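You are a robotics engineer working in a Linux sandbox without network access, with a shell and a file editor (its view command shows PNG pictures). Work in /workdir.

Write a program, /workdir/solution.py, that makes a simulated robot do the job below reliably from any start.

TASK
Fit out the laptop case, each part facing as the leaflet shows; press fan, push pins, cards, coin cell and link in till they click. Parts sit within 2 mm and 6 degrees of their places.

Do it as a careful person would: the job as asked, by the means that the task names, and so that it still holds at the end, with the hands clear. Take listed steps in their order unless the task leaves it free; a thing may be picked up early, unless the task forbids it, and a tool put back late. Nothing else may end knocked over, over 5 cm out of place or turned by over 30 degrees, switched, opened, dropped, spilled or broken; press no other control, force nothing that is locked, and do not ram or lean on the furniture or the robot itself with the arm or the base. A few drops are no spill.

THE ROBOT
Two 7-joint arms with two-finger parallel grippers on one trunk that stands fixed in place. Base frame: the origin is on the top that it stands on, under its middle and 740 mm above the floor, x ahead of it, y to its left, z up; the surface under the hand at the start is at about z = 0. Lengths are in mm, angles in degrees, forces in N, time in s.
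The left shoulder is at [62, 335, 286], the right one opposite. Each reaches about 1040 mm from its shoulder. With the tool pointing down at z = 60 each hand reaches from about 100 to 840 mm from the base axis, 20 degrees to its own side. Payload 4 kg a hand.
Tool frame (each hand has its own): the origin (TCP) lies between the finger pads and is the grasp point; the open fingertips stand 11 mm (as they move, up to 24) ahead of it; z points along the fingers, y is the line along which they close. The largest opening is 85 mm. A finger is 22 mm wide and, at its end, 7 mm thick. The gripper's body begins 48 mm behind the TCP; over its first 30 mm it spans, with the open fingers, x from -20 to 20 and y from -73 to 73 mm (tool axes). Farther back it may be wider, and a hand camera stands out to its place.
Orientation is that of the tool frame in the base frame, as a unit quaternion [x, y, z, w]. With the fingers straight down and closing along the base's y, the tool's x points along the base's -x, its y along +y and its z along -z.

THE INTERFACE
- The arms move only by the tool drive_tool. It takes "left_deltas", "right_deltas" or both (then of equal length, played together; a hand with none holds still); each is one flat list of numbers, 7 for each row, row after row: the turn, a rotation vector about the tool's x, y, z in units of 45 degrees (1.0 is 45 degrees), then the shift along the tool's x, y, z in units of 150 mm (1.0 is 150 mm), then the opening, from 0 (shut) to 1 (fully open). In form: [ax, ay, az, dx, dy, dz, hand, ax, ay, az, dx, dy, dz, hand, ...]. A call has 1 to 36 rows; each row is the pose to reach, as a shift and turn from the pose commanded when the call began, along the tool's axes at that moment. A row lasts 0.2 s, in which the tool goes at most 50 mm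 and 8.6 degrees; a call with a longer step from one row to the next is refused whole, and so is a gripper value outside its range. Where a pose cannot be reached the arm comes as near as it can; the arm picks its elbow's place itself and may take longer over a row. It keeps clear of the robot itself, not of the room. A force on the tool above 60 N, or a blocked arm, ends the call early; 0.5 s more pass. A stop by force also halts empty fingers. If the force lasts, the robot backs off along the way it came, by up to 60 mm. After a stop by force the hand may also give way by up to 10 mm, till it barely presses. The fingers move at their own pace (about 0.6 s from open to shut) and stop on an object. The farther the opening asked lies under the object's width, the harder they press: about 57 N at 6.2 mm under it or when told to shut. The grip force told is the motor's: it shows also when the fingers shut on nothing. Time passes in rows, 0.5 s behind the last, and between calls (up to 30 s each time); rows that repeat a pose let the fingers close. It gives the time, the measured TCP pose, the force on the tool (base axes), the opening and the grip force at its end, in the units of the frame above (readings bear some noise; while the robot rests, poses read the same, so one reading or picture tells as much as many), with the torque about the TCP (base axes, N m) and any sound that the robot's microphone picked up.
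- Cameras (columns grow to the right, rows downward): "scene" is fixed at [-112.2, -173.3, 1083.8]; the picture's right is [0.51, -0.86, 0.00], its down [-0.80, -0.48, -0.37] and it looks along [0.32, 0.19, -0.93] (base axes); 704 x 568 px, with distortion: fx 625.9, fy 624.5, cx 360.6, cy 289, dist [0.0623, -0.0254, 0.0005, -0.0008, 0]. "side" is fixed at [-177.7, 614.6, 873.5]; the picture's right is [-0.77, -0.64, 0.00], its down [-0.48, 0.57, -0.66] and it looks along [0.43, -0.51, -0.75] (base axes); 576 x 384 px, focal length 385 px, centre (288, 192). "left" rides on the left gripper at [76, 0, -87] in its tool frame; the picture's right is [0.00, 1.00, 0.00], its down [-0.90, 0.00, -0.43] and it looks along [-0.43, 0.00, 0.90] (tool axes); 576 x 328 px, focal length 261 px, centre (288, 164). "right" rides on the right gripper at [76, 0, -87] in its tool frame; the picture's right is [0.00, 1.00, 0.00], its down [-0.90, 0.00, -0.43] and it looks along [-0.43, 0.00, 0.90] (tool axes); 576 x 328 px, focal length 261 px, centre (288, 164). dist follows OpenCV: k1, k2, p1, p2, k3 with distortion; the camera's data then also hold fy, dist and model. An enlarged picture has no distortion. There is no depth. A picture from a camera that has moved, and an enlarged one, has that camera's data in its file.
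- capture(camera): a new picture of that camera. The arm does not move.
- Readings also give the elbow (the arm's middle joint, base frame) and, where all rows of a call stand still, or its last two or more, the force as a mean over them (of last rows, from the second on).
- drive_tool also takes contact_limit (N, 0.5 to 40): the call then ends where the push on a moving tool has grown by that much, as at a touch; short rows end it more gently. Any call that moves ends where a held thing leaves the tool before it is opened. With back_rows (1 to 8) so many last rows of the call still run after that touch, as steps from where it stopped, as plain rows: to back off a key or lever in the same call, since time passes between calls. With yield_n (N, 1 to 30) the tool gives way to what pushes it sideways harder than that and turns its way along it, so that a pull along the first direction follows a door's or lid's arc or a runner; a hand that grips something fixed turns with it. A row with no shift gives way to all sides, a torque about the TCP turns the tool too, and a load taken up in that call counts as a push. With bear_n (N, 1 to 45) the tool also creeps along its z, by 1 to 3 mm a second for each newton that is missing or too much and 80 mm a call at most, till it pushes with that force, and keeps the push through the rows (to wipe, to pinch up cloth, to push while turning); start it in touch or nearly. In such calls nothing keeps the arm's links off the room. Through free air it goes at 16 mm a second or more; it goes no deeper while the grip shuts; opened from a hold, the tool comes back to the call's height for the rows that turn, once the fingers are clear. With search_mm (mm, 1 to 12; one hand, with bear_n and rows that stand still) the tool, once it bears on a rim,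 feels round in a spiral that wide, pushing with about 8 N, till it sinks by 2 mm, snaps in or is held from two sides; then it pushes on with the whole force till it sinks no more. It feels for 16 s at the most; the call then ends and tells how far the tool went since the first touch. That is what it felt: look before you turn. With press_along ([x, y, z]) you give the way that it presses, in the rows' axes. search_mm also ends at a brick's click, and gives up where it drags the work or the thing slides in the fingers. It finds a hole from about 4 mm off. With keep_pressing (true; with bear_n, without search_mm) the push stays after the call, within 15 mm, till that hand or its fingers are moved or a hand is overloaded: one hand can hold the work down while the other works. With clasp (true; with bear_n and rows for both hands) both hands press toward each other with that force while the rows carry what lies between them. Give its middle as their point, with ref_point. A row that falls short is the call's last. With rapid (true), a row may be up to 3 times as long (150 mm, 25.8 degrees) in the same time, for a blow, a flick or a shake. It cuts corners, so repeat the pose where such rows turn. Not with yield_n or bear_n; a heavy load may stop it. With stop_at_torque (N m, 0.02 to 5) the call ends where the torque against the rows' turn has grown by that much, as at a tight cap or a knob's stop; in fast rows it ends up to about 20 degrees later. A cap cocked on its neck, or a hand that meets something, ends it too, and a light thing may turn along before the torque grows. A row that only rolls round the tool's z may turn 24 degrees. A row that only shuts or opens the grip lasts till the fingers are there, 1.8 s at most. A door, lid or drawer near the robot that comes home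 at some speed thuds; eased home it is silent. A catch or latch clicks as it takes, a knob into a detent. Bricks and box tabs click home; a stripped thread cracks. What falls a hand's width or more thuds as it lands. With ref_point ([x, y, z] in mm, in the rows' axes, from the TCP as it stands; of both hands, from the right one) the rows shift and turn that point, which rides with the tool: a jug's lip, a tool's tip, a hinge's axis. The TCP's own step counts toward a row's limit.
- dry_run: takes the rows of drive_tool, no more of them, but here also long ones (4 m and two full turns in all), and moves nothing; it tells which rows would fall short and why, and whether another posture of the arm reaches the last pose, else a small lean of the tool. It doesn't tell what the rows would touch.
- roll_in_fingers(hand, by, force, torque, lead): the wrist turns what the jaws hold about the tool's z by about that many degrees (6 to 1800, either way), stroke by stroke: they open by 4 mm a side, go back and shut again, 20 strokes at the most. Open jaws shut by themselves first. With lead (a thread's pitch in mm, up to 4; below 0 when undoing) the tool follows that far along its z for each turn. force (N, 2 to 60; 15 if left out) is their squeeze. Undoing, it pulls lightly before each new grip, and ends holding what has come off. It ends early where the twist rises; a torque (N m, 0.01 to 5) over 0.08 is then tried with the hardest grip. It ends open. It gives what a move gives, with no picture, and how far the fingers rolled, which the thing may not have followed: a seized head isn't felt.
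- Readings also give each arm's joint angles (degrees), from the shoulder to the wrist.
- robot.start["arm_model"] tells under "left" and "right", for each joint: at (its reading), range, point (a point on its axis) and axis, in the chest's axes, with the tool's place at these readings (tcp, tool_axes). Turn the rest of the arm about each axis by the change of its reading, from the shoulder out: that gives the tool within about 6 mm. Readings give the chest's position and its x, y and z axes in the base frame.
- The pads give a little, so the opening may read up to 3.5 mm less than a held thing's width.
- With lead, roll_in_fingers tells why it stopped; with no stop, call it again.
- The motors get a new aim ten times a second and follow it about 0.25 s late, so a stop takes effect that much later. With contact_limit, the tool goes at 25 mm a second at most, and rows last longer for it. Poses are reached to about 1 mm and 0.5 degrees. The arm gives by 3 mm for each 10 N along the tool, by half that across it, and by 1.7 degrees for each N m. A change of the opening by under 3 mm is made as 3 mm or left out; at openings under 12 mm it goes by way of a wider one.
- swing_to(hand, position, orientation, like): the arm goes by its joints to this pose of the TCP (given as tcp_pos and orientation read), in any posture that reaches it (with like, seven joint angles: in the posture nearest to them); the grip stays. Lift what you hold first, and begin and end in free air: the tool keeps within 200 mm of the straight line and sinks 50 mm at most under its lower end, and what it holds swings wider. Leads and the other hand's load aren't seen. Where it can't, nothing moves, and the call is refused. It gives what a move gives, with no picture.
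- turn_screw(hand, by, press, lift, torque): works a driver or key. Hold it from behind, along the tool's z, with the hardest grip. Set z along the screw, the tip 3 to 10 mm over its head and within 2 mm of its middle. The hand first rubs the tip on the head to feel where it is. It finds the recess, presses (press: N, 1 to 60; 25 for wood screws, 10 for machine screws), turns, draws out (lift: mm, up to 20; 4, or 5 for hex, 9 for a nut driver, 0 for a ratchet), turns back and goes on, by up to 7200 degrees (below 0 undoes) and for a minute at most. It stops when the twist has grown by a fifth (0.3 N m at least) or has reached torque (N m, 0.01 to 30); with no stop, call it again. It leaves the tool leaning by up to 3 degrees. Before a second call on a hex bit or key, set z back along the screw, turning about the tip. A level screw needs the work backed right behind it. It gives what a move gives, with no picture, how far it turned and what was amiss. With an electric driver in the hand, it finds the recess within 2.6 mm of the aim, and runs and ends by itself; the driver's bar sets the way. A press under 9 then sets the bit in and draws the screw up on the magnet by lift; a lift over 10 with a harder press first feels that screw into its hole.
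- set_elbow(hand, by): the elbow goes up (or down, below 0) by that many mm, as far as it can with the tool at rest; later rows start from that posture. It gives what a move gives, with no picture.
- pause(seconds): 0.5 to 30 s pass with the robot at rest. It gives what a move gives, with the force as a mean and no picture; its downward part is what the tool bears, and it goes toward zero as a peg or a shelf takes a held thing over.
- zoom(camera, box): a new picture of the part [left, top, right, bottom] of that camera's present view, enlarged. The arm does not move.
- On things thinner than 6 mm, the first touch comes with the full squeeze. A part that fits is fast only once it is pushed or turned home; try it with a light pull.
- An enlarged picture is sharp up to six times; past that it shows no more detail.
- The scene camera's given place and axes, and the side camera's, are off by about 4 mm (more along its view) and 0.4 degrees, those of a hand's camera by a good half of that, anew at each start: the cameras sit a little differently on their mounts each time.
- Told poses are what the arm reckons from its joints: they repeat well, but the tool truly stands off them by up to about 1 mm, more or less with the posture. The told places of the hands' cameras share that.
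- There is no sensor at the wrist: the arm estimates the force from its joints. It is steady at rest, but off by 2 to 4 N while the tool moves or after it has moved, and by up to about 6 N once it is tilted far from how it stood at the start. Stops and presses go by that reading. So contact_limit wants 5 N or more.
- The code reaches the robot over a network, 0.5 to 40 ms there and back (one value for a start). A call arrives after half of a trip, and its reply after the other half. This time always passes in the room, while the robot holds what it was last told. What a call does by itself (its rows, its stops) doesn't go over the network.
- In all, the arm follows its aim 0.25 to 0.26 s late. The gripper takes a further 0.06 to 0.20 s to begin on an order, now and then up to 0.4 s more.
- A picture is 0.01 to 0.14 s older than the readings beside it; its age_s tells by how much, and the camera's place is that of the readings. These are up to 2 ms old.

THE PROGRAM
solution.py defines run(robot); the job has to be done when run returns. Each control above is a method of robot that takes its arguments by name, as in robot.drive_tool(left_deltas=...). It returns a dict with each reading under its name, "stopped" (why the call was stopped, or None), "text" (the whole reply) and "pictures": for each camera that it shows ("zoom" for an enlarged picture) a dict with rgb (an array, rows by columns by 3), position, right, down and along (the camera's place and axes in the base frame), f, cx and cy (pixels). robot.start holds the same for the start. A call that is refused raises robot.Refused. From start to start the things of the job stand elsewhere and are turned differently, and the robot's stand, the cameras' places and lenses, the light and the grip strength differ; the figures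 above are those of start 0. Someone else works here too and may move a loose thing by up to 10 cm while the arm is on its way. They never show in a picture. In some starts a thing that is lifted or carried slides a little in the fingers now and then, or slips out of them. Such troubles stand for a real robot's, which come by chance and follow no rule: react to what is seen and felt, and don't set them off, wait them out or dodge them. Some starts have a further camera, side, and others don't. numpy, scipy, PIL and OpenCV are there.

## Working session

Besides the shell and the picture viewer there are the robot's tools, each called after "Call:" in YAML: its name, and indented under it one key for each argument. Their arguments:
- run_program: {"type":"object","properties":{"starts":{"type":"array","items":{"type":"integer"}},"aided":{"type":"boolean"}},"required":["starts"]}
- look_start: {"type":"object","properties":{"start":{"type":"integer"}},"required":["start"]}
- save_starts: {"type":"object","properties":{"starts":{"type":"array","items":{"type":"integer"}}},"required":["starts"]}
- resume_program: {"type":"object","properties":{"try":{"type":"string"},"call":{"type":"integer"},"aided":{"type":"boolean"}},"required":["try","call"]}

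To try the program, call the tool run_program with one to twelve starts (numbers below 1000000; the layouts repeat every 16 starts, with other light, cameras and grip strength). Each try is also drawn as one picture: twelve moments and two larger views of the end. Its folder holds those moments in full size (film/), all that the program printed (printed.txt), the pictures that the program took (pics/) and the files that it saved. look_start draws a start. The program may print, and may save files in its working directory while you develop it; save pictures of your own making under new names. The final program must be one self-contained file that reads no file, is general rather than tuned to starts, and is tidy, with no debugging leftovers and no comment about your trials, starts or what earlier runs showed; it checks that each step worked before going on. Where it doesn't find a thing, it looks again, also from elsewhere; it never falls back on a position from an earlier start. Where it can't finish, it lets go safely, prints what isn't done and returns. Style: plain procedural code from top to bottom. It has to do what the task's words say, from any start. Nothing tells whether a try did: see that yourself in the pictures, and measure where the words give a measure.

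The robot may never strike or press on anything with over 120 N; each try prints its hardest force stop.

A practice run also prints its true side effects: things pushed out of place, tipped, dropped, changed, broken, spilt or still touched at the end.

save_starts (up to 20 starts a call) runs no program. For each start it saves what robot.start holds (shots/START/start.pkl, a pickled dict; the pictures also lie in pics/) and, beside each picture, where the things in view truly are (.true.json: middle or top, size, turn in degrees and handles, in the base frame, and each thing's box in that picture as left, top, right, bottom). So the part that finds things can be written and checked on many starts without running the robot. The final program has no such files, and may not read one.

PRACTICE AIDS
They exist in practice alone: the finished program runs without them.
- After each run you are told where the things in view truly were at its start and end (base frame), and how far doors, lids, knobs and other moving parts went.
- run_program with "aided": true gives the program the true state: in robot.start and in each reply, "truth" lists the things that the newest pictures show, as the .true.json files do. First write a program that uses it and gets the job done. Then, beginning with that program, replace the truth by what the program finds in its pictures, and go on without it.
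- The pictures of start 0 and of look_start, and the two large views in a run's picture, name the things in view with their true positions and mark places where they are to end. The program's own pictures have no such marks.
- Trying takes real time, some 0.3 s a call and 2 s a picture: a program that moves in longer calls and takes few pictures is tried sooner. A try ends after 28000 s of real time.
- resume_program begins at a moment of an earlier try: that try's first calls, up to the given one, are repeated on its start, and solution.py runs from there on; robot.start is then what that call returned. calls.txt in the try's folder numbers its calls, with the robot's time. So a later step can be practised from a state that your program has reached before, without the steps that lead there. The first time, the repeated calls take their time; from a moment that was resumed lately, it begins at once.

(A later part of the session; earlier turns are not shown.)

```bash
cd /workdir; cat src/h_job.py src/i_run.py
```

```text
# ---------------------------------------------------------------- handling the parts

HOVER = 12.0
PROUD = 1.3


def offsets(k, T):
    """How far a part at this pose in the case's frame is from its seat: sideways, upward and in its lean."""
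    name, points = STEPS[k][0], SHAPES[STEPS[k][0]]['points']
    moves = apply(T, points) - apply(home(k), points)
    sideways = norm(moves.mean(0)[:2]) if name in ('pin', 'coin') else norm(moves[:, :2], axis=1).max()
    return sideways, moves[:, 2].mean(), lean(T @ inv(home(k)))


def in_seat(k, T):
    """Whether a part at this pose in the case's frame needs no more than a push."""
    sideways, high, slant = offsets(k, T)
    return high < 4 and (sideways < 2.5 and slant < 18 if STEPS[k][0] == 'pin' else sideways < 1.8 and slant < 10)


def above(point):
    """A hand and a pose from which two close pictures of a point can be taken."""
    for tilt, yaw, hand in product(TILTS, range(0, 360, 45), SIDE):
        pose = shift(*point) @ pointing(yaw, tilt) @ shift(0, 0, -24)
        if workable(hand, pose, 50):
            return hand, pose
    return None


def choose(k):
    """Finds a part for this step and looks at it until there is a plan that has been seen from close by.
    What lies in the case is taken first. There is no plan for a part that lies in its seat already."""
    name = STEPS[k][0]
    for _ in range(12):
        things = [thing for thing in S['things'] if thing['name'] == name]
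        things.sort(key=lambda thing: -thing['score'] - (thing['score'] > 0.4) * within_case(thing['T']))
        if not things:
            survey(40)
            seek(name, S['views'], S['bench'], True)
            continue
        thing = things[0]
        if thing['seen_from'] and in_seat(k, inv(S['case']) @ thing['T']):
            return thing, None
        plan = plan_for(k, thing['T'])
        if plan:
            pose = thing['T'] @ plan['grip']
            if thing['seen_from'] and thing['seen_from'][0] == plan['hand']:
                d = gap(thing['seen_from'][1], pose)
                if norm(d[:3]) < 32 and norm(d[3:]) < 25:
                    return thing, plan
            examine(thing, plan['hand'], pose, plan['width'])
        elif not thing['seen_from'] and above(thing['T'][:3, 3]):
            examine(thing, *above(thing['T'][:3, 3]), 40)
        else:
            forget(thing)
            S['doubted'].append((name, thing['T'][:2, 3]))
    raise Failed(f'no {name} was found within reach')


def lower(hand, T):
    """Goes down to a pose unless something is touched first. Tells by how much it fell short."""
    before = force(hand)[2]
    for _ in range(3):
        if not move(hand, T, step=2.5, contact_limit=7) or force(hand)[2] - before > 3 or tool(hand)[2, 3] < T[2, 3] + 0.5:
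            break
    return tool(hand)[2, 3] - T[2, 3]


def pick(thing, plan):
    """Takes a part up and notes how it is held. Where the fingers have little room, they go down till they touch."""
    hand, width, pose = plan['hand'], plan['width'], thing['T'] @ plan['grip']
    thing['seen_from'] = None
    S['missed'].append(plan['kind'])
    if move(hand, raised(pose, 16), width + OPEN_BY):
        raise Failed('stopped above the part')
    move(hand, raised(pose, 10))
    deeper = min(plan['rise'], 0.9)
    if lower(hand, raised(pose, -deeper)) - deeper > max(plan['spare'] - plan['rise'], 1.2):
        raise Failed('the fingers met something')
    set_fingers(hand, width - 2.5 - 2 * (not plan['true']))
    if not holding(hand) or abs(opening(hand) - width) > (1.5 if plan['true'] else 4):
        set_fingers(hand, width + OPEN_BY)
        raise Failed('the grip did not take')
    G = plan['grip'].copy()
    G[:3, 3] += G[:3, :3] @ (gap(pose, tool(hand))[:3] * (1, 0, 1))
    forget(thing)
    S['load'] = dict(plan, name=thing['name'], grip=G, cost=0)
    if move(hand, raised(tool(hand), 20), step=8) or not holding(hand):
        raise Failed('the part was not lifted')
    S['missed'].pop()


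def in_hand(name, G, view):
    """The tool's pose in the held part's frame, as the picture shows it."""
    across = np.abs(G[:3, 1]) > 0.7
    spread = (*np.where(across, 0.3, (1.0, 1.0, 0.5)), *np.where(across, 2.5, 0.7))
    view, best = dict(view, blockers=view['blockers'][:1]), (0.0, None)
    for n, (a, x) in enumerate(product((0, 9, -9), (0, 3, -3, 6, -6, 10, -10))):
        start = view['tool'] @ shift(x, 0, 20) @ ry(a) @ shift(0, 0, -20) @ inv(G)
        T, shares = fit(SHAPES[name], start, [view], spread, 1.5)
        best = max(best, (shares[0] - 0.1 * (n > 0), T), key=lambda result: result[0])
        if best[0] > 0.72:
            break
    if best[0] < 0.35:
        raise Failed('the part does not show in the hand')
    return inv(best[1]) @ view['tool']


def case_in(views):
    """Where the case stands as these pictures have it."""
    fits = [fit(SHAPES['case'], S['case'] @ shift(*start), views, (2, 2, 0.8, 0.1, 0.1, 0.3), 1.8, S['case'])
            for start in ((0, 0, 0), (1.5, 0, 0), (-1.5, 0, 0), (0, 1.5, 0), (0, -1.5, 0))]
    return max(fits, key=lambda result: result[1].sum())[0]


def let_go(spread):
    hand, width = S['load']['hand'], S['load']['width']
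    S['load'] = None
    set_fingers(hand, width + spread)
    move(hand, raised(tool(hand), 16), step=5)


def line_up(seat):
    """Brings the held part over its seat by the picture. Gives the tool's pose at the seat."""
    name, hand = S['load']['name'], S['load']['hand']
    shape = SHAPES[name]
    for _ in range(4):
        if not holding(hand):
            raise Failed('the part slipped out')
        view = look(hand, np.r_[apply(tool(hand) @ inv(S['load']['grip']), shape['points']), apply(S['case'] @ seat, shape['points'])], 28)
        G = S['load']['grip'] = in_hand(name, S['load']['grip'], view)
        view['blockers'].append((shape, view['tool'] @ inv(G)))
        goal = case_in([view]) @ seat @ G
        d = gap(tool(hand), raised(goal, HOVER))
        if norm(d[:3]) < 3 and norm(d[3:]) < 1.5:
            break
        if not reachable(hand, goal, S['load']['width']) or move(hand, raised(goal, HOVER)):
            raise Failed('the part cannot be lined up')
    move(hand, raised(goal, HOVER - 3))
    return frame((tool(hand) @ inv(G))[:3, :3], (goal @ inv(G))[:3, 3]) @ G


def set_in(k, seat):
    """Carries the held part to its seat, lines it up and lets it in."""
    load, pressed = S['load'], STEPS[k][2]
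    hand = load['hand']
    travel(hand, raised(S['case'] @ seat @ load['grip'], HOVER), load_of(load['name'], load['grip']))
    for attempt in range(3):
        goal = line_up(seat)
        rise = max(headroom(seat @ load['grip'], load['width'], LET_GO, in_case()), PROUD * pressed)
        if rise > 6:
            raise Failed('the part has slid too far in the fingers')
        if lower(hand, raised(goal, rise + 0.2)) < 1.8 + 0.5 * attempt:
            return let_go(LET_GO)
        move(hand, raised(goal, HOVER))
    raise Failed('the part did not go into its seat')


def lay_down(rest):
    """Lays the held part on the mat."""
    name, hand, G, width = (S['load'][key] for key in ('name', 'hand', 'grip', 'width'))
    T = put_pose(name, rest, G, width)
    travel(hand, raised(T, 22), load_of(name, G))
    if not holding(hand):
        raise Failed('the part slipped out')
    lower(hand, T)
    let_go(OPEN_BY + 2)
    note(name, rest, 1, dict(T=tool(hand) @ CAMERA))


def press_pose(k, T):
    """A hand, and its pose in the case's frame, to press a part that lies at T in that frame: with the shut
    fingertips on its top, or for a pin with its head between them, so that they close the way it leans."""
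    name, place, _ = STEPS[k]
    top, found = apply(home(k), SHAPES[name]['points'])[:, 2].max(), []
    width, depth, first = (11, 3.8, heading(T[:, 0]) + 90) if name == 'pin' else (0, 0, 0)
    for hand, turned, tilt in product(SIDE, range(0, 360, 30 if name == 'pin' else 90), (0,) if name == 'pin' else (0, 12, -12)):
        local = corner_at((place[0] - 11 * (tilt == 0), place[1], top - depth), 0, tilt, width)
        local = shift(*place) @ rz(first + turned) @ shift(*-np.array(place)) @ local
        pose = S['case'] @ local
        if workable(hand, pose, width) and headroom(local, width, OPEN_BY * (name == 'pin'), in_case()) < 0.5:
            askew = 4 * np.sin(np.radians(turned)) ** 2 * (name == 'pin')
            found.append((stretch(hand, pose) + S['idle'][hand] + norm(gap(tool(hand), pose)[3:]) / 300 + askew + abs(tilt), hand, local))
    if not found:
        raise Failed('no hand reaches the part to press it')
    return min(found, key=lambda way: way[0])[1:]


def check(k, hand, pose):
    """Looks at a seat. Gives the case's pose, and the part's pose in its frame or None if the part is not there."""
    name, seat = STEPS[k][0], S['case'] @ home(k)
    shape = SHAPES[name]
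    views = two_views(hand, pose, apply(seat, shape['points']), 30)
    for view in views:
        view['blockers'].append((shape, seat))
    case = case_in(views)
    fits = [fit(shape, raised(case @ home(k), z), views, looseness(name, (2, 2, 2), 5), 1.5) for z in (0.6, 3)]
    T, shares = max(fits, key=lambda result: result[1].sum())
    return case, inv(case) @ T if likeness(name, T, views, shares) > 0.45 else None


def push(hand, most):
    """Pushes down, harder step by step and easing off what pushes sideways, until there is a click."""
    start, pushed = tool(hand)[:3, 3], np.zeros(3)
    for _ in range(14):
        load, slide = force(hand) - S['unloaded'], tool(hand)[:3, 3] - start
        if S['clicked'] or norm(load) > most - 2 or norm(slide[:2]) > 2.5 or slide[2] < -5:
            break
        step = np.r_[0.1 * load[:2] - 0.5 * slide[:2], -0.3 * np.clip(most - norm(load), 4, 8)]
        pushed += step
        if drive(hand, [shift(*step * part) @ tool(hand) for part in (0.5, 1, 1, 1)])['stopped']:
            return
    pushed -= tool(hand)[:3, 3] - start
    drive(hand, [shift(*-pushed * part) @ tool(hand) for part in (0.3, 0.6, 1)])


def press(name, hand, T, most):
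    """Presses a part home. A pin is held by its head meanwhile, which sets it upright."""
    width = (11 + OPEN_BY) * (name == 'pin')
    move(hand, raised(T, 12), width)
    set_fingers(hand, width)
    S['unloaded'] = force(hand)
    lower(hand, raised(T, PROUD * (name == 'pin')))
    if name == 'pin':
        set_fingers(hand, 5)
    if name != 'pin' or holding(hand):
        push(hand, most)
    if name == 'pin':
        set_fingers(hand, width)
    move(hand, raised(T, 14), step=5)


def settle(k, T):
    """Makes sure that a part let in about at T is home, pressing it if it is to click. If it is not, it counts as loose again."""
    name, _, pressed = STEPS[k]
    hand, local = press_pose(k, T)
    for attempt in range(4):
        case, T = check(k, hand, S['case'] @ local)
        if T is not None and S['clicked'] and pressed:
            return
        if T is None or not in_seat(k, T):
            break
        sideways, high, slant = offsets(k, T)
        if sideways < 1.5 and high < 1.5 and slant < 4 and (not pressed or attempt == 3):
            return
        if attempt < 3:
            press(name, hand, case @ local, 54 if pressed else 8)
    if not (S['clicked'] and pressed):
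        note(name, S['case'] @ (home(k) if T is None else T), 1, dict(T=tool(hand) @ CAMERA))
        raise Failed('the part is not home')


def put_away(k):
    """Lifts the hands, and lays on the mat what is still held."""
    for hand in SIDE:
        if tool(hand)[2, 3] < 56:
            move(hand, raised(tool(hand), 22), step=8)
    if S['load'] and holding(S['load']['hand']):
        plan = staging_plan(k, [S['load']])
        if plan is None:
            raise Failed('there is nowhere to lay the part down')
        lay_down(plan['rest'])


def recover(k):
    """Clears up after a try that went wrong: frees the hands and looks for a part that was lost."""
    put_away(k)
    load, S['load'] = S['load'], None
    if load:
        seek_around(load['name'], (tool(load['hand']) @ inv(load['grip']))[:3, 3])


def fit_part(k):
    """Does one of the leaflet's steps, by way of the mat if no one grip serves from where the part lies."""
    for _ in range(4):
        thing, plan = choose(k)
        if plan is None:
            forget(thing)
            return settle(k, inv(S['case']) @ thing['T'])
        pick(thing, plan)
        if 'seat' in plan:
            set_in(k, plan['seat'])
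            return settle(k, plan['seat'])
        lay_down(plan['rest'])
    raise Failed('no grip serves')


# ---------------------------------------------------------------- the job

def tried(action, times):
    """Does something, over again if it fails. Tells whether it worked."""
    for _ in range(times):
        try:
            action()
            return True
        except Failed as failure:
            print('trying again:', failure)
    return False


def do_step(k, seated=False):
    """Fits one part, mending what goes wrong on the way; a part that is in already is first looked at."""
    def attempt():
        nonlocal seated
        if seated:
            seated = False
            return settle(k, home(k))
        recover(k)
        fit_part(k)

    S['placed'].pop(k, None)
    S.update(clicked=k in S['latched'], barred=[], missed=[], doubted=[])
    if not tried(attempt, 12):
        return False
    S['placed'][k] = home(k)
    if S['clicked']:
        S['latched'].add(k)
    return True


def astray():
    """The steps whose parts do not show in their seats in pictures of the whole case. The battery hides the touchpad."""
    doubtful = [k for k, step in enumerate(STEPS) if step[0] != 'touchpad']
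    for x in (-80, 80):
        view = overview(*vantage(apply(S['case'], (x, 0, 15)), 290))
        case = case_in([view])
        for k in list(doubtful):
            name = STEPS[k][0]
            T, shares = fit(SHAPES[name], case @ home(k), [view], looseness(name, (2, 2, 0.3), 0.5), 1.5)
            if shares[0] > 0.5 and offsets(k, inv(case) @ T)[0] < 1.8:
                doubtful.remove(k)
    return doubtful


def fit_out():
    """Goes through the leaflet and then looks the whole work over. Gives the steps that are not done."""
    if not tried(set_up, 3):
        return list(range(len(STEPS)))
    for k in range(len(STEPS)):
        if not do_step(k):
            tried(lambda: put_away(k), 3)
            return list(range(k, len(STEPS)))
    doubtful = []
    tried(lambda: doubtful.extend(astray()), 3)
    return [k for k in doubtful if not do_step(k, seated=True)]


def run(robot):
    wake(robot)
    undone = fit_out()
    for hand in SIDE:
        tried(lambda: S['idle'][hand] or park(hand), 2)
    for k, (name, _, pressed) in enumerate(STEPS):
        if k in undone:
            print(f'not done: part {k + 1}, the {name}')
        elif pressed and k not in S['latched']:
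            print(f'not sure: part {k + 1}, the {name}, sits in its place, but no click was heard')
    if not undone:
        print('all parts are in')
```

```bash
cd /workdir; cat dev/tail.py dev/r1.py dev/mk.sh dev/pl.sh dev/sh.py dev/lib.py; ls runs; nproc; free -g
```

```text
import pickle, traceback, time
np.set_printoptions(precision=2, suppress=True, linewidth=200)
LOG = []
def say(*a):
    print(f"[{S['now'].get('clock',0):.0f}]", *[np.round(x, 2) if isinstance(x, (float, np.floating, np.ndarray)) else x for x in a], file=open('log.txt', 'a'))
def pose6(T): return np.r_[T[:3, 3], rotvec(T[:3, :3])]
def wrap(name, after):
    f = globals()[name]
    def g(*a, **k):
        try: r = f(*a, **k)
        except Failed as e:
            name in ('pick','choose') or say(name, 'FAILED', e); raise
        after(r, *a, **k); return r
    globals()[name] = g
NP = [0]
def overlay(tag, view, items):
    im = np.clip(view['rgb'], 0, 255).astype(np.uint8).copy()
    for shape, T in items:
        p, a = seen_points(shape, T, view, 2500)
        if len(p) == 0: continue
        P = apply(T, p); n, off, w = find_edges(view, P, a @ T[:3, :3].T, 1.5)
        for (u, v), f, ww in zip(project(view, P), off, w):
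            im[int(round(v)), int(round(u))] = (0, 255, 0) if abs(f) < 1.2 and ww > .25 else (255, 0, 255)
    NP[0] += 1; cv2.putText(im, f'{NP[0]} {tag}', (4, 16), 0, .5, (255, 255, 0), 1)
    cv2.imwrite(f'o{NP[0]:03d}_{tag}.png', im[..., ::-1])
def slim(v): return dict({k: x for k, x in v.items() if k not in ('rgb', 'blockers')}, rgb=np.float16(v['rgb']),
                         blockers=[(next((n for n in SHAPES if SHAPES[n] is s), 'fingers'), T) for s, T in v['blockers']], opening=opening(v['hand']))
def keep(tag, views, **k): LOG.append(dict(tag=tag, views=[slim(v) for v in views], n=NP[0], white=dict(S['white']), **k))
def _locate(r, name, T, seen, views):
    for v in views: overlay('loc_' + name, v, [(SHAPES[name], r[1])])
    say('locate', NP[0], name, r[0], r[1][:3,3].round(1), 'yaw', round(heading(r[1][:,0])), 'lean', round(lean(r[1]),1), 'moved', round(norm((T-r[1])[:2,3])), true_of(name, r[1][:3,3]))
    keep('locate', views, name=name, T=T, r=r, seen=seen['T'])
wrap('locate', _locate)
def _inhand(r, name, G, view):
    T = view['tool'] @ inv(r); view=dict(view,blockers=view['blockers'][:1])
    overlay('hand_' + name, view, [(SHAPES[name], T)]); say('inhand', NP[0], name, gap(view['tool'] @ inv(G), T), fit(SHAPES[name], T, [view], [1e-3] * 6, .3)[1])
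    keep('inhand', [view], name=name, G=G, r=r)
wrap('in_hand', _inhand)
def _case(r, views):
    say('case', gap(S['case'], r), fit(SHAPES['case'], r, views, [1e-3] * 6, .3)[1]); overlay('case', views[-1], [(SHAPES['case'], r), views[-1]['blockers'][-1]])
    keep('case', views, r=r, case=S['case'])
wrap('case_in', _case)
wrap('lower', lambda r, hand, T: say('lower short', r, 'lat', (tool(hand) - T)[:2, 3], 'F', S['now'][hand + '_contact_force'], bool(S['now']['stopped'])))
wrap('choose', lambda r, k: say('PLAN', r[1]['hand'], 'tilt', round(180 - lean(r[0]['T'] @ r[1]['grip'])), 'cost', r[1]['cost'], r[1]['kind'], 'rise', r[1]['rise'], ('stage', r[1]['rest'][:2,3].round()) if 'rest' in r[1] else '') if r[1] else say('PLAN seated'))
wrap('pick', lambda r, thing, plan: say('picked', opening(plan['hand']), S['now'][plan['hand'] + '_gripper_force']))
LAST=[None]
wrap('two_views', lambda r,*a: LAST.__setitem__(0,r))
def _check(r,k,*a):
    T=r[0]@(home(k) if r[1] is None else r[1])
    for v in LAST[0]: overlay('chk', v, [(SHAPES[STEPS[k][0]], T)])
    say('CHECK', NP[0], None if r[1] is None else np.array(offsets(k,r[1])), fit(SHAPES[STEPS[k][0]], T, LAST[0], [1e-3] * 6, .3)[1], true_of(STEPS[k][0], T[:3,3])); keep('check',LAST[0],k=k,r=r)
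wrap('check',_check)
wrap('survey', lambda r,*a: keep('survey',S['views'],case=S['case'],leaflet=S['leaflet'],bench=S['bench']))
wrap('overview', lambda r,*a: S['things'] and (overlay('over',r,[]),keep('over',[r],case=S['case'],leaflet=S['leaflet'],bench=S['bench'],placed=dict(S['placed']))))
PR=[None]
def _drive(r,hand,poses,grip=None,**o):
    if PR[0] is not None and force(hand)[2]>5: PR[0].append(f"{force(hand).round().astype(int)}@{(tool(hand)[:3,3]-PR[1][:3,3]).round(1)}"+('SNAP' if 'snap' in r['text'] else ''))
wrap('drive',_drive)
_press=press
def press(name,hand,T,most):
    PR[:]=[[],T]; _press(name,hand,T,most); say('press',hand,S['clicked'],*(PR[0] if len(PR[0])<5 else PR[0][:1]+PR[0][-3:])); PR[0]=None
_swing=swing
def swing(hand,T,q):
    try: _swing(hand,T,q)
    except Refusal: say('refused',hand,joints(hand),'->',q.round(),tool(hand)[:3,3].round(),T[:3,3].round(),'other',joints(OTHER[hand])); raise

wrap('calibrate', lambda r, hand: say('fix', hand, pose6(S['fix'][hand])))
wrap('seek', lambda r, name, *a: say('seek', name, *[f"{t['score']:.2f}({t['T'][0,3]:.0f},{t['T'][1,3]:.0f},{t['T'][2,3]:.0f})" for t in S['things'] if t['name'] == name]))
def _act(r, name, **a):
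    extra = [l for l in r['text'].split('\n') if not l.startswith(('clock', 'left', 'right', 'chest', 'stops so', 'head pan')) and l.strip()]
    extra = [l for l in extra if not l.startswith('truth')]
    if name != 'zoom' and (extra and not a.get('contact_limit') or 'heard' in r['text']):
        h = 'left' if 'left_deltas' in a else 'right'
        say(name, a.get('bear_n', ''), tool(h)[:3, 3], r[h + '_contact_force'], ' | '.join(extra)[:300])
wrap('act', _act)
def finish():
    pickle.dump(LOG, open('log.pkl', 'wb'))

TNAMES={'blue touchpad board':'touchpad','long battery pack':'battery','laptop speaker':'speaker','lid hinge':'hinge','copper heat sink':'sink','green port board':'port','cooling fan':'fan','push pin':'pin','green memory module':'memory','red storage card':'storage','coin cell':'coin','radio card':'radio','orange link connector':'link'}
def true_of(name, p):
    tr = S['now'].get('truth') or []
    tr = tr.get('things', []) if isinstance(tr, dict) else tr
    c = [t for t in tr if TNAMES.get(t['name']) == name and 'centre' in t]
    if not c: return ''
    t = min(c, key=lambda t: norm(np.array(t['centre']) - p))
    return 'TRUE(%d,%d,%d yaw %d tilt %d z%s)' % (*t['centre'], t['yaw'], t['tilt'], [int(v) for v in t['foot_top_z']])
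CALLS = [0]
wrap('act', lambda r, name, **a: CALLS.__setitem__(0, CALLS[0] + 1))
def pack(x):
    if isinstance(x, dict):
        for n in SHAPES:
            if x is SHAPES[n]: return '@' + n
        return {k: (np.uint8(np.clip(v + .5, 0, 255)) if k == 'rgb' else pack(v)) for k, v in x.items()}
    if isinstance(x, (list, tuple)): return type(x)(pack(v) for v in x)
    return x
def unpack(x):
    if isinstance(x, str) and x.startswith('@'): return SHAPES[x[1:]]
    if isinstance(x, dict): return {k: (np.float32(v) if k == 'rgb' else unpack(v)) for k, v in x.items()}
    if isinstance(x, (list, tuple)): return type(x)(unpack(v) for v in x)
    return x
def dump(tag):
    now = {k: v for k, v in S['now'].items() if k != 'pictures'}
    pickle.dump((CALLS[0], pack({k: v for k, v in dict(S, now=now).items() if k != 'robot'})), open(f'state_{tag}.pkl', 'wb'))
    say('STATE', tag, 'call', CALLS[0])
def restore(robot, path):
    CALLS[0], state = pickle.load(open(path, 'rb'))
    S.clear(); S.update(unpack(state), robot=robot); S['now'] = {**S['now'], **robot.start}
_do_step, _set_in, _run, _set_up = do_step, set_in, run, set_up
DROPPED = set()
def set_in(k, seat):
    if k in DROPS and k not in DROPPED:
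        DROPPED.add(k); load = S['load']; hand = load['hand']; rng = np.random.default_rng(k + SEED)
        B = S['case'] @ seat @ load['grip']
        for _ in range(30):
            f = rng.uniform(0.0, 0.9); T = B.copy(); T[:2, 3] += f * (tool(hand) - B)[:2, 3]; T[2, 3] = max(65, B[2, 3] + 25)
            if workable(hand, T, load['width'], load_of(load['name'], load['grip'])): break
        travel(hand, T, load_of(load['name'], load['grip'])); set_fingers(hand, load['width'] + 10)
        say('DROP at', (inv(S['case']) @ T @ inv(load['grip']))[:3, 3].round()); raise Failed('practice drop')
    return _set_in(k, seat)
def do_step(k, seated=False):
    if k not in ONLY: return True
    if RESUME and k in S['placed'] and not seated: return True
    say('======', k, STEPS[k][0]); dump(k); r = _do_step(k, seated)
    if not r: say('GAVE UP', k); tried(lambda: put_away(k), 2)
    return True
def tried(action, times):
    for _ in range(min(times, TRIES)):
        try: action(); return True
        except Failed as e: say('failed:', e)
    return False
def set_up():
    if not RESUME: _set_up(); say('case', pose6(S['case']), 'leaflet', gap(S['case'], S['leaflet']))
_wake = wake
def wake(robot):
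    restore(robot, '/workdir/runs/' + RESUME + '.pkl') if RESUME else _wake(robot)
wrap('astray', lambda r: say('astray', r))
def run(robot):
    try: _run(robot)
    except Exception: say(traceback.format_exc()); print(traceback.format_exc()[-500:])
    finish()
# usage: mk.sh "python settings" [runner]
cd /workdir; (cat src/*.py dev/tail.py dev/${2:-r1}.py; echo "ONLY=range(17); TRIES=6; DROPS=[]; SEED=0; RESUME=None"; echo "$1") > solution.py; python3 -c "import solution"
#!/bin/bash
d=$(ls -d /workdir/runs/$1* | head -1); f=$d/log.txt; [ -f $f ] || f=$d/printed.txt
sed 's/stops so far: [0-9]*, the hardest at [0-9]* N//; s/head pan, tilt: \[[^]]*\]//; s/  */ /g; s/\[ /[/g' $f | grep -v "^\[[0-9]*\] \(swing_to\|drive_tool\) \[[^a-z]*\] *$" | grep -v "^\.\?$" | grep -v "^\[[0-9]*\] case \[[^a-z]*$" | grep -v STATE | cut -c1-${2:-190}
import sys,glob,cv2; sys.path.insert(0,'/workdir/dev')
from util import sheet
ims=[cv2.imread(glob.glob(f'/workdir/runs/{sys.argv[1]}*/o{int(n):03d}_*.png')[0]) for n in sys.argv[2].split(',')]
cv2.imwrite('/tmp/a.png',sheet(ims,int(sys.argv[3]) if len(sys.argv)>3 else 2))
import glob, json, pickle, time, sys
sys.path.insert(0,'/workdir/dev')
exec(''.join(open(f).read() for f in sorted(glob.glob('/workdir/src/*.py'))))
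from util import show, sheet
np.set_printoptions(precision=2,suppress=True,linewidth=170)
class Fake:
    class Refused(Exception): pass
    def __init__(s,k): s.start=pickle.load(open(f'/workdir/shots/{k}/start.pkl','rb')) if isinstance(k,int) else k
def truth(k):
    out={}
    for f in glob.glob(f'/workdir/shots/{k}/pics/*.true.json'):
        for t in json.load(open(f))['things']: out[(t['name'],tuple(t['centre']))]=t
    return list(out.values())
def draw(view,items,scale=1,gain=1.0):
    im=cv2.resize(np.clip(view['rgb']*gain,0,255).astype(np.uint8),None,fx=scale,fy=scale,interpolation=cv2.INTER_CUBIC)
    for shape,T in items:
        p,a=seen_points(shape,T,view,2500)
        if len(p)==0: continue
        P=apply(T,p); n,off,w=find_edges(view,P,a@T[:3,:3].T,1.5)
        for (u,v),f,ww in zip((project(view,P)+.5)*scale-.5,off,w):
            im[int(round(v)),int(round(u))]=(0,255,0) if abs(f)<1 and ww>.25 else (255,0,255)
    return im
exec(open('/workdir/dev/cases.py').read())
def fake_act(name,**a):
    now=dict(S['now'],stopped=None,text='')
    def put(h,T,q):
        now[h+'_tcp_pos']=T[:3,3].tolist(); now[h+'_orientation']=Rotation.from_matrix(T[:3,:3]).as_quat().tolist(); now[h+'_joint angles']=list(q)
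    if name=='swing_to':
        put(a['hand'],frame(Rotation.from_quat(a['orientation']).as_matrix(),a['position']),a['like']); now['clock']+=1
    if name=='drive_tool':
        h='left' if 'left_deltas' in a else 'right'; r=np.array(a[h+'_deltas'][-7:]); T=tool(h)@nudge(np.r_[r[3:6]*150,r[:3]*45]); q=posture(h,T)
        put(h,T,joints(h) if q is None else q); now[h+'_opening']=r[6]*85
    if name=='zoom': now['pictures']={'zoom':dict(rgb=np.zeros((328,576,3)),right=[1,0,0],down=[0,1,0],along=[0,0,1],position=[0,0,0],f=1,cx=0,cy=0)}
    S['now']=now; return now
def logged(run):
    log,start=pickle.load(open(f'/workdir/runs/{run}/log.pkl','rb')); wake(Fake(start)); return log
def view_of(l):
    S['now']=l['now']; return make_view(l['hand'],l['pic'])
NAMES={'blue touchpad board':'touchpad','long battery pack':'battery','laptop speaker':'speaker','lid hinge':'hinge','copper heat sink':'sink','green port board':'port','cooling fan':'fan','push pin':'pin','green memory module':'memory','red storage card':'storage','coin cell':'coin','radio card':'radio','orange link connector':'link'}
def true_pose(t):
    n=NAMES[t['name']]; P=SHAPES[n]['points']; mid=(P.min(0)+P.max(0))/2
    R=rz(t['yaw'])
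    if n=='pin': R=R@ry(t['tilt']-90)
    T=shift(*t['centre'])@R@shift(*-mid)
    if n not in('pin','sink'): T[2,3]=13
    return n,T
def layout(k):
    out=[]
    for kk in range(k%16,48,16):
        for t in (truth(kk) if os.path.isdir(f'/workdir/shots/{kk}') else []):
            if t['name'] not in NAMES: continue
            n,T=true_pose(t)
            if not any(m==n and norm(T[:2,3]-U[:2,3])<5 for m,U in out): out.append((n,T))
    return out
import os
def records(run,tag=None):
    out=[]
    for r in pickle.load(open(f'/workdir/runs/{run}/log.pkl','rb')):
        if tag and r['tag'] not in tag: continue
        for v in r['views']:
            v['rgb']=np.float32(v['rgb'])
            v['blockers']=[(SHAPES[n] if n!='fingers' else model(finger_solids(v.get('width',v['opening']))),T) for n,T in v['blockers']]
        out.append(r)
    return out
002_start0
003_start0
005_start0
006_start0
006_start1
006_start5
007_start0
008_start0
008_start5
009_start4
009_start5
010_start0
010_start10
010_start2
010_start3
010_start4
010_start5
011_start3
012_start3
013_start13
014_start13
015_start3
016_start3
017_start0
017_start10
2
               total        used        free      shared  buff/cache   available
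Mem:               3           0           3           0           0           3
Swap:              0           0           0
```

View /workdir/start0/pics/000_scene.png

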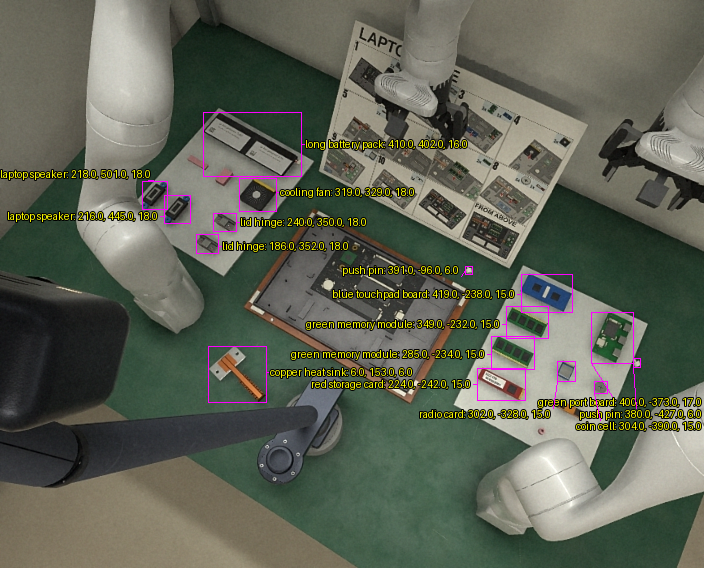

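```bash
cd /workdir; bash dev/pl.sh 017_start10 170 | awk '/====== 7/,/====== 10/' | grep -v seek | head -150
```

```text
[476] ====== 7 sink
[489] locate 60 sink 0.79 [512.2 569.1 3. ] yaw 82 lean 5.0 moved 1 TRUE(507,533,6 yaw 81 tilt 6 z[-6, 18])
[489] PLAN left tilt 13 cost 1.61 (0, 0, True) rise 0.0 
[494] lower short -0.06 lat [-0.15 0.62] F [-1.8, 0.0, -0.1] False
[497] picked 10.0 34.7
[508] inhand 61 sink [-0.27 0.11 0.03 0.31 0.57 0.04] [0.7]
[511] lower short 0.42 lat [-0.41 -0.05] F [-0.7, 1.2, -0.7] False
[521] CHECK 65 [0.41 0.03 0.92] [0.91 0.83] TRUE(295,296,17 yaw -90 tilt 0 z[11, 24])
[521] ====== 8 pin
[536] locate 67 pin 0.68 [45.5 -149.1 6.2] yaw 44 lean 4.9 moved 1 TRUE(47,-147,6 yaw -137 tilt 90 z[0, 11])
[536] PLAN left tilt 8 cost 1.45 square rise 0.0 
[541] lower short 0.03 lat [-0.1 -0.35] F [-0.4, -0.1, 0.1] False
[544] picked 10.8 28.4
[566] inhand 68 pin [-0.15 0.04 -0.34 -0. -0.3 0.05] [0.85]
[568] lower short 0.03 lat [-0.15 -0.6 ] F [-1.7, -0.1, -0.3] False
[576] swing_to [247.28 -364.25 456.2 ] [-1.2, 0.3, 1.1] | stopped (left hand): the force on the tool passed its limit at 64 N (the readings are from after the stop); the 
[576] two_views FAILED stopped on the way
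[576] check FAILED stopped on the way
[576] failed: stopped on the way
[598] locate 71 pin 0.79 [129.2 -221.9 7.7] yaw -178 lean 101.4 moved 2 TRUE(129,-221,7 yaw 133 tilt 180 z[0, 14])
[604] locate 73 pin 0.6 [126.4 -222.1 0.2] yaw -150 lean 71.8 moved 2 TRUE(129,-221,7 yaw 133 tilt 180 z[0, 14])
[640] locate 75 pin 0.5 [128. -221.7 10. ] yaw -42 lean 86.6 moved 2 TRUE(129,-221,7 yaw 133 tilt 180 z[0, 14])
[697] locate 78 pin 0.75 [129.1 -222.3 7.4] yaw -171 lean 94.8 moved 1 TRUE(129,-221,7 yaw 133 tilt 180 z[0, 14])
[697] PLAN left tilt 56 cost 11.33 0 rise 0.0 ('stage', array([396., 195.]))
[702] lower short 3.46 lat [0.03 -0.46] F [-1.0, 1.5, 6.0] False
[702] failed: the fingers met something
[715] locate 80 pin 0.84 [129. -220.9 8.7] yaw -123 lean 93.2 moved 1 TRUE(129,-221,7 yaw 133 tilt 180 z[0, 14])
[715] PLAN left tilt 57 cost 11.1 1 rise 0.0 ('stage', array([396., 195.]))
[721] lower short 2.66 lat [0.17 0.37] F [-1.7, 1.8, 4.2] False
[721] failed: the fingers met something
[746] locate 82 pin 0.46 [128.5 -221.5 9.2] yaw -77 lean 89.1 moved 1 TRUE(129,-221,7 yaw 133 tilt 180 z[0, 14])
[809] locate 85 pin 0.39 [128.3 -221.3 9.5] yaw -101 lean 90.8 moved 1 TRUE(129,-221,7 yaw 133 tilt 180 z[0, 14])
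[870] locate 88 pin 0.29 [146.8 -247.4 2.8] yaw -103 lean 35.3 moved 0 TRUE(129,-221,7 yaw 133 tilt 180 z[0, 14])
[946] locate 91 pin 0.38 [250.4 -93. 19.7] yaw -17 lean 81.3 moved 8 TRUE(129,-221,7 yaw 133 tilt 180 z[0, 14])
[1002] locate 94 pin 0.44 [247.1 44.2 14.9] yaw 91 lean 6.8 moved 17 TRUE(129,-221,7 yaw 133 tilt 180 z[0, 14])
[1038] locate 97 pin 0.66 [235.8 118.9 16.6] yaw -1 lean 9.5 moved 0 TRUE(129,-221,7 yaw 133 tilt 180 z[0, 14])
[1038] PLAN right tilt 0 cost 12.29 7 rise 1.2 ('stage', array([396., 199.]))
[1056] lower short 1.37 lat [0.08 0.3 ] F [-2.1, 0.0, 4.8] False
[1060] failed: the grip did not take
[1066] locate 99 pin 0.43 [244.6 118.6 14. ] yaw 180 lean 9.8 moved 9 TRUE(129,-221,7 yaw 133 tilt 180 z[0, 14])
[1115] locate 102 pin 0.44 [250.5 118.6 12.9] yaw 179 lean 11.5 moved 3 TRUE(129,-221,7 yaw 133 tilt 180 z[0, 14])
[1145] two_views FAILED there is no second view
[1145] failed: there is no second view
[1153] locate 105 pin 0.45 [321.5 63.6 13.2] yaw 92 lean 11.2 moved 2 TRUE(129,-221,7 yaw 133 tilt 180 z[0, 14])
[1192] locate 108 pin 0.55 [247.4 88.1 15.6] yaw 178 lean 15.9 moved 10 TRUE(129,-221,7 yaw 133 tilt 180 z[0, 14])
[1192] PLAN right tilt 1 cost 18.34 7 rise 0.6 ('stage', array([396., 199.]))
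[1214] lower short 0.22 lat [-0.8 -0.16] F [0.1, 0.4, 0.6] False
[1217] failed: the grip did not take
[1217] GAVE UP 8
[1218] ====== 9 pin
[1223] locate 110 pin 0.49 [244.2 89.1 11.7] yaw -180 lean 2.0 moved 3 TRUE(129,-221,7 yaw 133 tilt 180 z[0, 14])
[1274] locate 113 pin 0.44 [235.6 119.4 11. ] yaw -5 lean 22.8 moved 0 TRUE(129,-221,7 yaw 133 tilt 180 z[0, 14])
[1310] locate 116 pin 0.52 [148.4 32.1 10.4] yaw 89 lean 16.3 moved 16 TRUE(129,-221,7 yaw 133 tilt 180 z[0, 14])
[1310] two_views FAILED there is no second view
[1310] failed: there is no second view
[1348] locate 118 pin 0.21 [322.8 89.4 14.1] yaw -1 lean 63.8 moved 3 TRUE(129,-221,7 yaw 133 tilt 180 z[0, 14])
[1387] locate 121 pin 0.35 [321.5 64.1 14.8] yaw 1 lean 66.0 moved 0 TRUE(129,-221,7 yaw 133 tilt 180 z[0, 14])
[1416] locate 124 pin 0.57 [321.3 89.3 12.9] yaw 90 lean 2.7 moved 1 TRUE(129,-221,7 yaw 133 tilt 180 z[0, 14])
[1452] locate 126 pin 0.51 [245.6 118.9 10.2] yaw -179 lean 37.1 moved 8 TRUE(129,-221,7 yaw 133 tilt 180 z[0, 14])
[1482] locate 128 pin 0.6 [316.8 257.9 29.5] yaw -142 lean 88.2 moved 4 TRUE(317,258,22 yaw 116 tilt 0 z[15, 29])
[1504] locate 130 pin 0.56 [317.4 256.9 28.5] yaw 125 lean 95.5 moved 1 TRUE(317,258,22 yaw 116 tilt 0 z[15, 29])
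[1523] locate 132 pin 0.49 [317.4 257.8 28.8] yaw -132 lean 90.7 moved 1 TRUE(317,258,22 yaw 116 tilt 0 z[15, 29])
[1552] locate 135 pin 0.57 [336.4 359.8 13.9] yaw 90 lean 10.9 moved 1 TRUE(129,-221,7 yaw 133 tilt 180 z[0, 14])
[1578] locate 137 pin 0.69 [336.7 360.4 7.9] yaw 90 lean 15.7 moved 0 TRUE(129,-221,7 yaw 133 tilt 180 z[0, 14])
[1578] PLAN left tilt 30 cost 17.24 7 rise 2.4 ('stage', array([396., 199.]))
[1590] lower short 1.46 lat [0. 0.52] F [-1.0, 0.9, 6.1] False
[1594] failed: the grip did not take
[1601] locate 139 pin 0.71 [336.5 360.7 10.2] yaw 90 lean 0.6 moved 0 TRUE(129,-221,7 yaw 133 tilt 180 z[0, 14])
[1624] locate 141 pin 0.84 [244.9 90.9 11.5] yaw 180 lean 12.4 moved 3 TRUE(129,-221,7 yaw 133 tilt 180 z[0, 14])
[1652] locate 143 pin 0.42 [321.6 63.6 14.7] yaw 51 lean 90.4 moved 2 TRUE(129,-221,7 yaw 133 tilt 180 z[0, 14])
[1680] locate 146 pin 0.3 [276.8 249.4 26.1] yaw -111 lean 105.4 moved 22 TRUE(318,258,22 yaw 116 tilt 0 z[15, 29])
[1704] locate 149 pin 0.38 [279.4 52.6 21.8] yaw -89 lean 35.3 moved 4 TRUE(129,-221,7 yaw 133 tilt 180 z[0, 14])
[1744] locate 152 pin 0.62 [261. -67.2 16.7] yaw 168 lean 12.2 moved 2 TRUE(129,-221,7 yaw 133 tilt 180 z[0, 14])
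[1778] locate 154 pin 0.73 [261.8 -67.6 13.8] yaw 168 lean 6.3 moved 1 TRUE(129,-221,7 yaw 133 tilt 180 z[0, 14])
[1785] locate 156 pin 0.42 [260.1 -68. 26.3] yaw 167 lean 10.1 moved 2 TRUE(129,-221,7 yaw 133 tilt 180 z[0, 14])
[1835] locate 159 pin 0.51 [243.4 53.1 10.6] yaw -90 lean 35.1 moved 14 TRUE(129,-221,7 yaw 133 tilt 180 z[0, 14])
[1835] failed: no pin was found within reach
[1856] locate 161 pin 0.55 [251.4 -93.7 16.1] yaw -14 lean 28.0 moved 16 TRUE(129,-221,7 yaw 133 tilt 180 z[0, 14])
[1883] locate 163 pin 0.53 [250.5 -92.8 16. ] yaw -11 lean 24.1 moved 1 TRUE(129,-221,7 yaw 133 tilt 180 z[0, 14])
[1920] locate 165 pin 0.6 [253.1 -93.6 20. ] yaw -14 lean 5.5 moved 3 TRUE(129,-221,7 yaw 133 tilt 180 z[0, 14])
[1920] PLAN right tilt 8 cost 1.3 square rise 0.0 
[1942] lower short 0.1 lat [0.49 -0.25] F [1.4, 1.2, -0.6] False
[1949] failed: the grip did not take
[1955] locate 167 pin 0.6 [252. -93. 19.6] yaw -15 lean 12.7 moved 1 TRUE(129,-221,7 yaw 133 tilt 180 z[0, 14])
[1955] PLAN right tilt 8 cost 5.31 square rise 0.0 
[1976] lower short -0.01 lat [0.89 0.2 ] F [1.1, 2.1, 1.8] False
[1980] failed: the grip did not take
[1986] locate 169 pin 0.62 [251.8 -76.6 12.2] yaw -15 lean 42.9 moved 16 TRUE(129,-221,7 yaw 133 tilt 180 z[0, 14])
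[2006] locate 171 pin 0.48 [259.6 -78.6 17.7] yaw 169 lean 35.7 moved 16 TRUE(129,-221,7 yaw 133 tilt 180 z[0, 14])
[2035] locate 174 pin 0.61 [260.2 -67. 14.3] yaw 168 lean 35.5 moved 2 TRUE(129,-221,7 yaw 133 tilt 180 z[0, 14])
[2064] locate 176 pin 0.36 [260.3 -67.6 19.8] yaw 167 lean 25.1 moved 1 TRUE(129,-221,7 yaw 133 tilt 180 z[0, 14])
[2113] locate 179 pin 0.47 [252.2 -92.9 23. ] yaw -13 lean 23.0 moved 0 TRUE(129,-221,7 yaw 133 tilt 180 z[0, 14])
[2164] locate 182 pin 0.47 [253.3 -88. 19.7] yaw -10 lean 6.9 moved 21 TRUE(129,-221,7 yaw 133 tilt 180 z[0, 14])
[2200] locate 185 pin 0.52 [259.4 -71.9 15.6] yaw 168 lean 35.3 moved 8 TRUE(129,-221,7 yaw 133 tilt 180 z[0, 14])
[2233] locate 187 pin 0.36 [217.8 47.4 9.9] yaw 136 lean 114.5 moved 17 TRUE(129,-221,7 yaw 133 tilt 180 z[0, 14])
[2253] locate 190 pin 0.36 [147.8 33.9 10.4] yaw 85 lean 88.6 moved 15 TRUE(129,-221,7 yaw 133 tilt 180 z[0, 14])
[2277] locate 193 pin 0.51 [132.4 38.2 12.4] yaw -90 lean 23.2 moved 9 TRUE(129,-221,7 yaw 133 tilt 180 z[0, 14])
[2277] failed: no pin was found within reach
[2277] GAVE UP 9
[2277] ====== 10 memory
```

```bash
cd /workdir; ls runs/017_start10 | grep -v '^o[0-9]' | head -40; tail -40 runs/017_start10/printed.txt | cut -c1-250; head -5 runs/017_start10/calls.txt | cut -c1-300; wc -l runs/017_start10/calls.txt
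```

```text
calls.txt
film
film.png
log.pkl
pics
printed.txt
solution.py
state_0.pkl
state_1.pkl
state_10.pkl
state_11.pkl
state_12.pkl
state_13.pkl
state_14.pkl
state_15.pkl
state_16.pkl
state_2.pkl
state_3.pkl
state_4.pkl
state_5.pkl
state_6.pkl
state_7.pkl
state_8.pkl
state_9.pkl
.
.
.
.
.
.
.
.
.
.
.
.
.
.
.
.
.
.
.
.
.
.
.
.
.
.
.
.
.
.
.
.
.
.
.
.
.
.
.

1 1.8 s drive_tool
2 3.1 s drive_tool
3 7.7 s swing_to
4 12.2 s swing_to
5 19.7 s swing_to
1422 runs/017_start10/calls.txt
```

```bash
cd /workdir; for r in 010_start0 010_start10 010_start2 010_start3 010_start4 010_start5 011_start3 012_start3 013_start13 014_start13 015_start3 016_start3 017_start0 017_start10; do echo "== $r"; bash dev/pl.sh $r 330 | grep -i -B3 "slip\|left the\|thud\|slid" | grep -v seek | head -24; done
```

```text
== 010_start0
== 010_start10
== 010_start2
== 010_start3
== 010_start4
== 010_start5
== 011_start3
== 012_start3
== 013_start13
[706] PLAN memory right tilt 0.0 cost 1.93 
[709] lower short -0.02 lat [0.22 -0.09] F [1.4, 1.0, 3.2] False
[712] picked 30.0 17.9
[716] swing_to [335.4 -376.6 65.1] [1.0, 1.0, 0.8] | stopped (right hand): the held thing left the tool; the commanded pose is now the measured one
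--
[876] locate radio 0.8 [321.83 -553.8 13.36 0.36 -1.01 -90.01] moved [0.75 -0.49 12.94]
[876] PLAN radio right tilt 8.0 cost 1.84 
[880] lower short -0.52 lat [0. 0.6] F [1.9, 1.9, 0.5] False
[881] drive_tool [316.8 -553.2 40.9] [2.0, 1.8, 0.5] | stopped in row 3 (right hand): the held thing left the tool; the commanded pose is now the measured one
== 014_start13
[539] PLAN pin right tilt 15.0 cost 12.57 stage
[544] lower short 0.57 lat [-0.08 -0.23] F [2.2, 2.0, 2.1] False
[547] picked 10.8 23.2
[555] swing_to [229.24 -216.46 64.22] [3.4, 0.7, 0.0] stopped (right hand): the held thing left the tool; the commanded pose is now the measured one
--
[952] locate 89 coin 0.9 [321.3 -614. 14. ] yaw -88 lean 1.3 moved 2
[952] PLAN coin right tilt 0.0 cost 0.29 
[956] lower short 0.11 lat [0.26 0.08] F [2.7, 0.6, 1.6] False
[957] drive_tool [321.81 -614.38 40.09] [3.7, 2.0, 2.2] stopped in row 3 (right hand): the held thing left the tool; the commanded pose is now the measured one
== 015_start3
[338] radio hard ov 2.5 z0 -0.28 open 22.1 grip 33.1 dz -0.18 F [0.4 -1.4 -0.8] 
[343] radio hard ov 1.6 z0 -0.88 open 22.1 grip 33.4 dz 0.52 F [-1.2 0.5 3.1] 
[349] radio hard ov 1.0 z0 -0.28 open 22.1 grip 33.2 dz -0.28 F [-0.2 -0.7 0.1] 
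[354] drive_tool [365.19 -386.69 39.14] [0.0, -2.5, 1.4] stopped in row 4 (right hand): the held thing left the tool; the commanded pose is now the measured one
[354] can ov 2.2 z0 -0.05 open 16.3 grip 1.3 dz 0.25 F [0. -2.5 1.4] stopped in row 4 (right hand): the held thing left the tool; the commanded pose is now the measured one
== 016_start3
== 017_start0
[304] PLAN right tilt 8 cost 13.33 (0, 0, True) rise 0.0 ('stage', array([60., -119.]))
[310] lower short 0.02 lat [0.4 -0.14] F [-1.1, 1.7, -0.7] False
[313] picked 40.0 16.5
[318] swing_to [361.95 -44.24 222.11] [0.4, 1.8, -0.3] heard: thud | stopped (right hand): the held thing left the tool; the commanded pose is now the measured one
--
[1951] lower short 0.33 lat [0.01 0.37] F [0.4, 1.5, -0.1] False
[1954] picked 42.5 6.2
[1968] inhand 131 port [-0.6 -0.59 -0.06 0.35 -0.52 -0.04] [0.77]
[1970] failed: the part has slid too far in the fingers
== 017_start10
```

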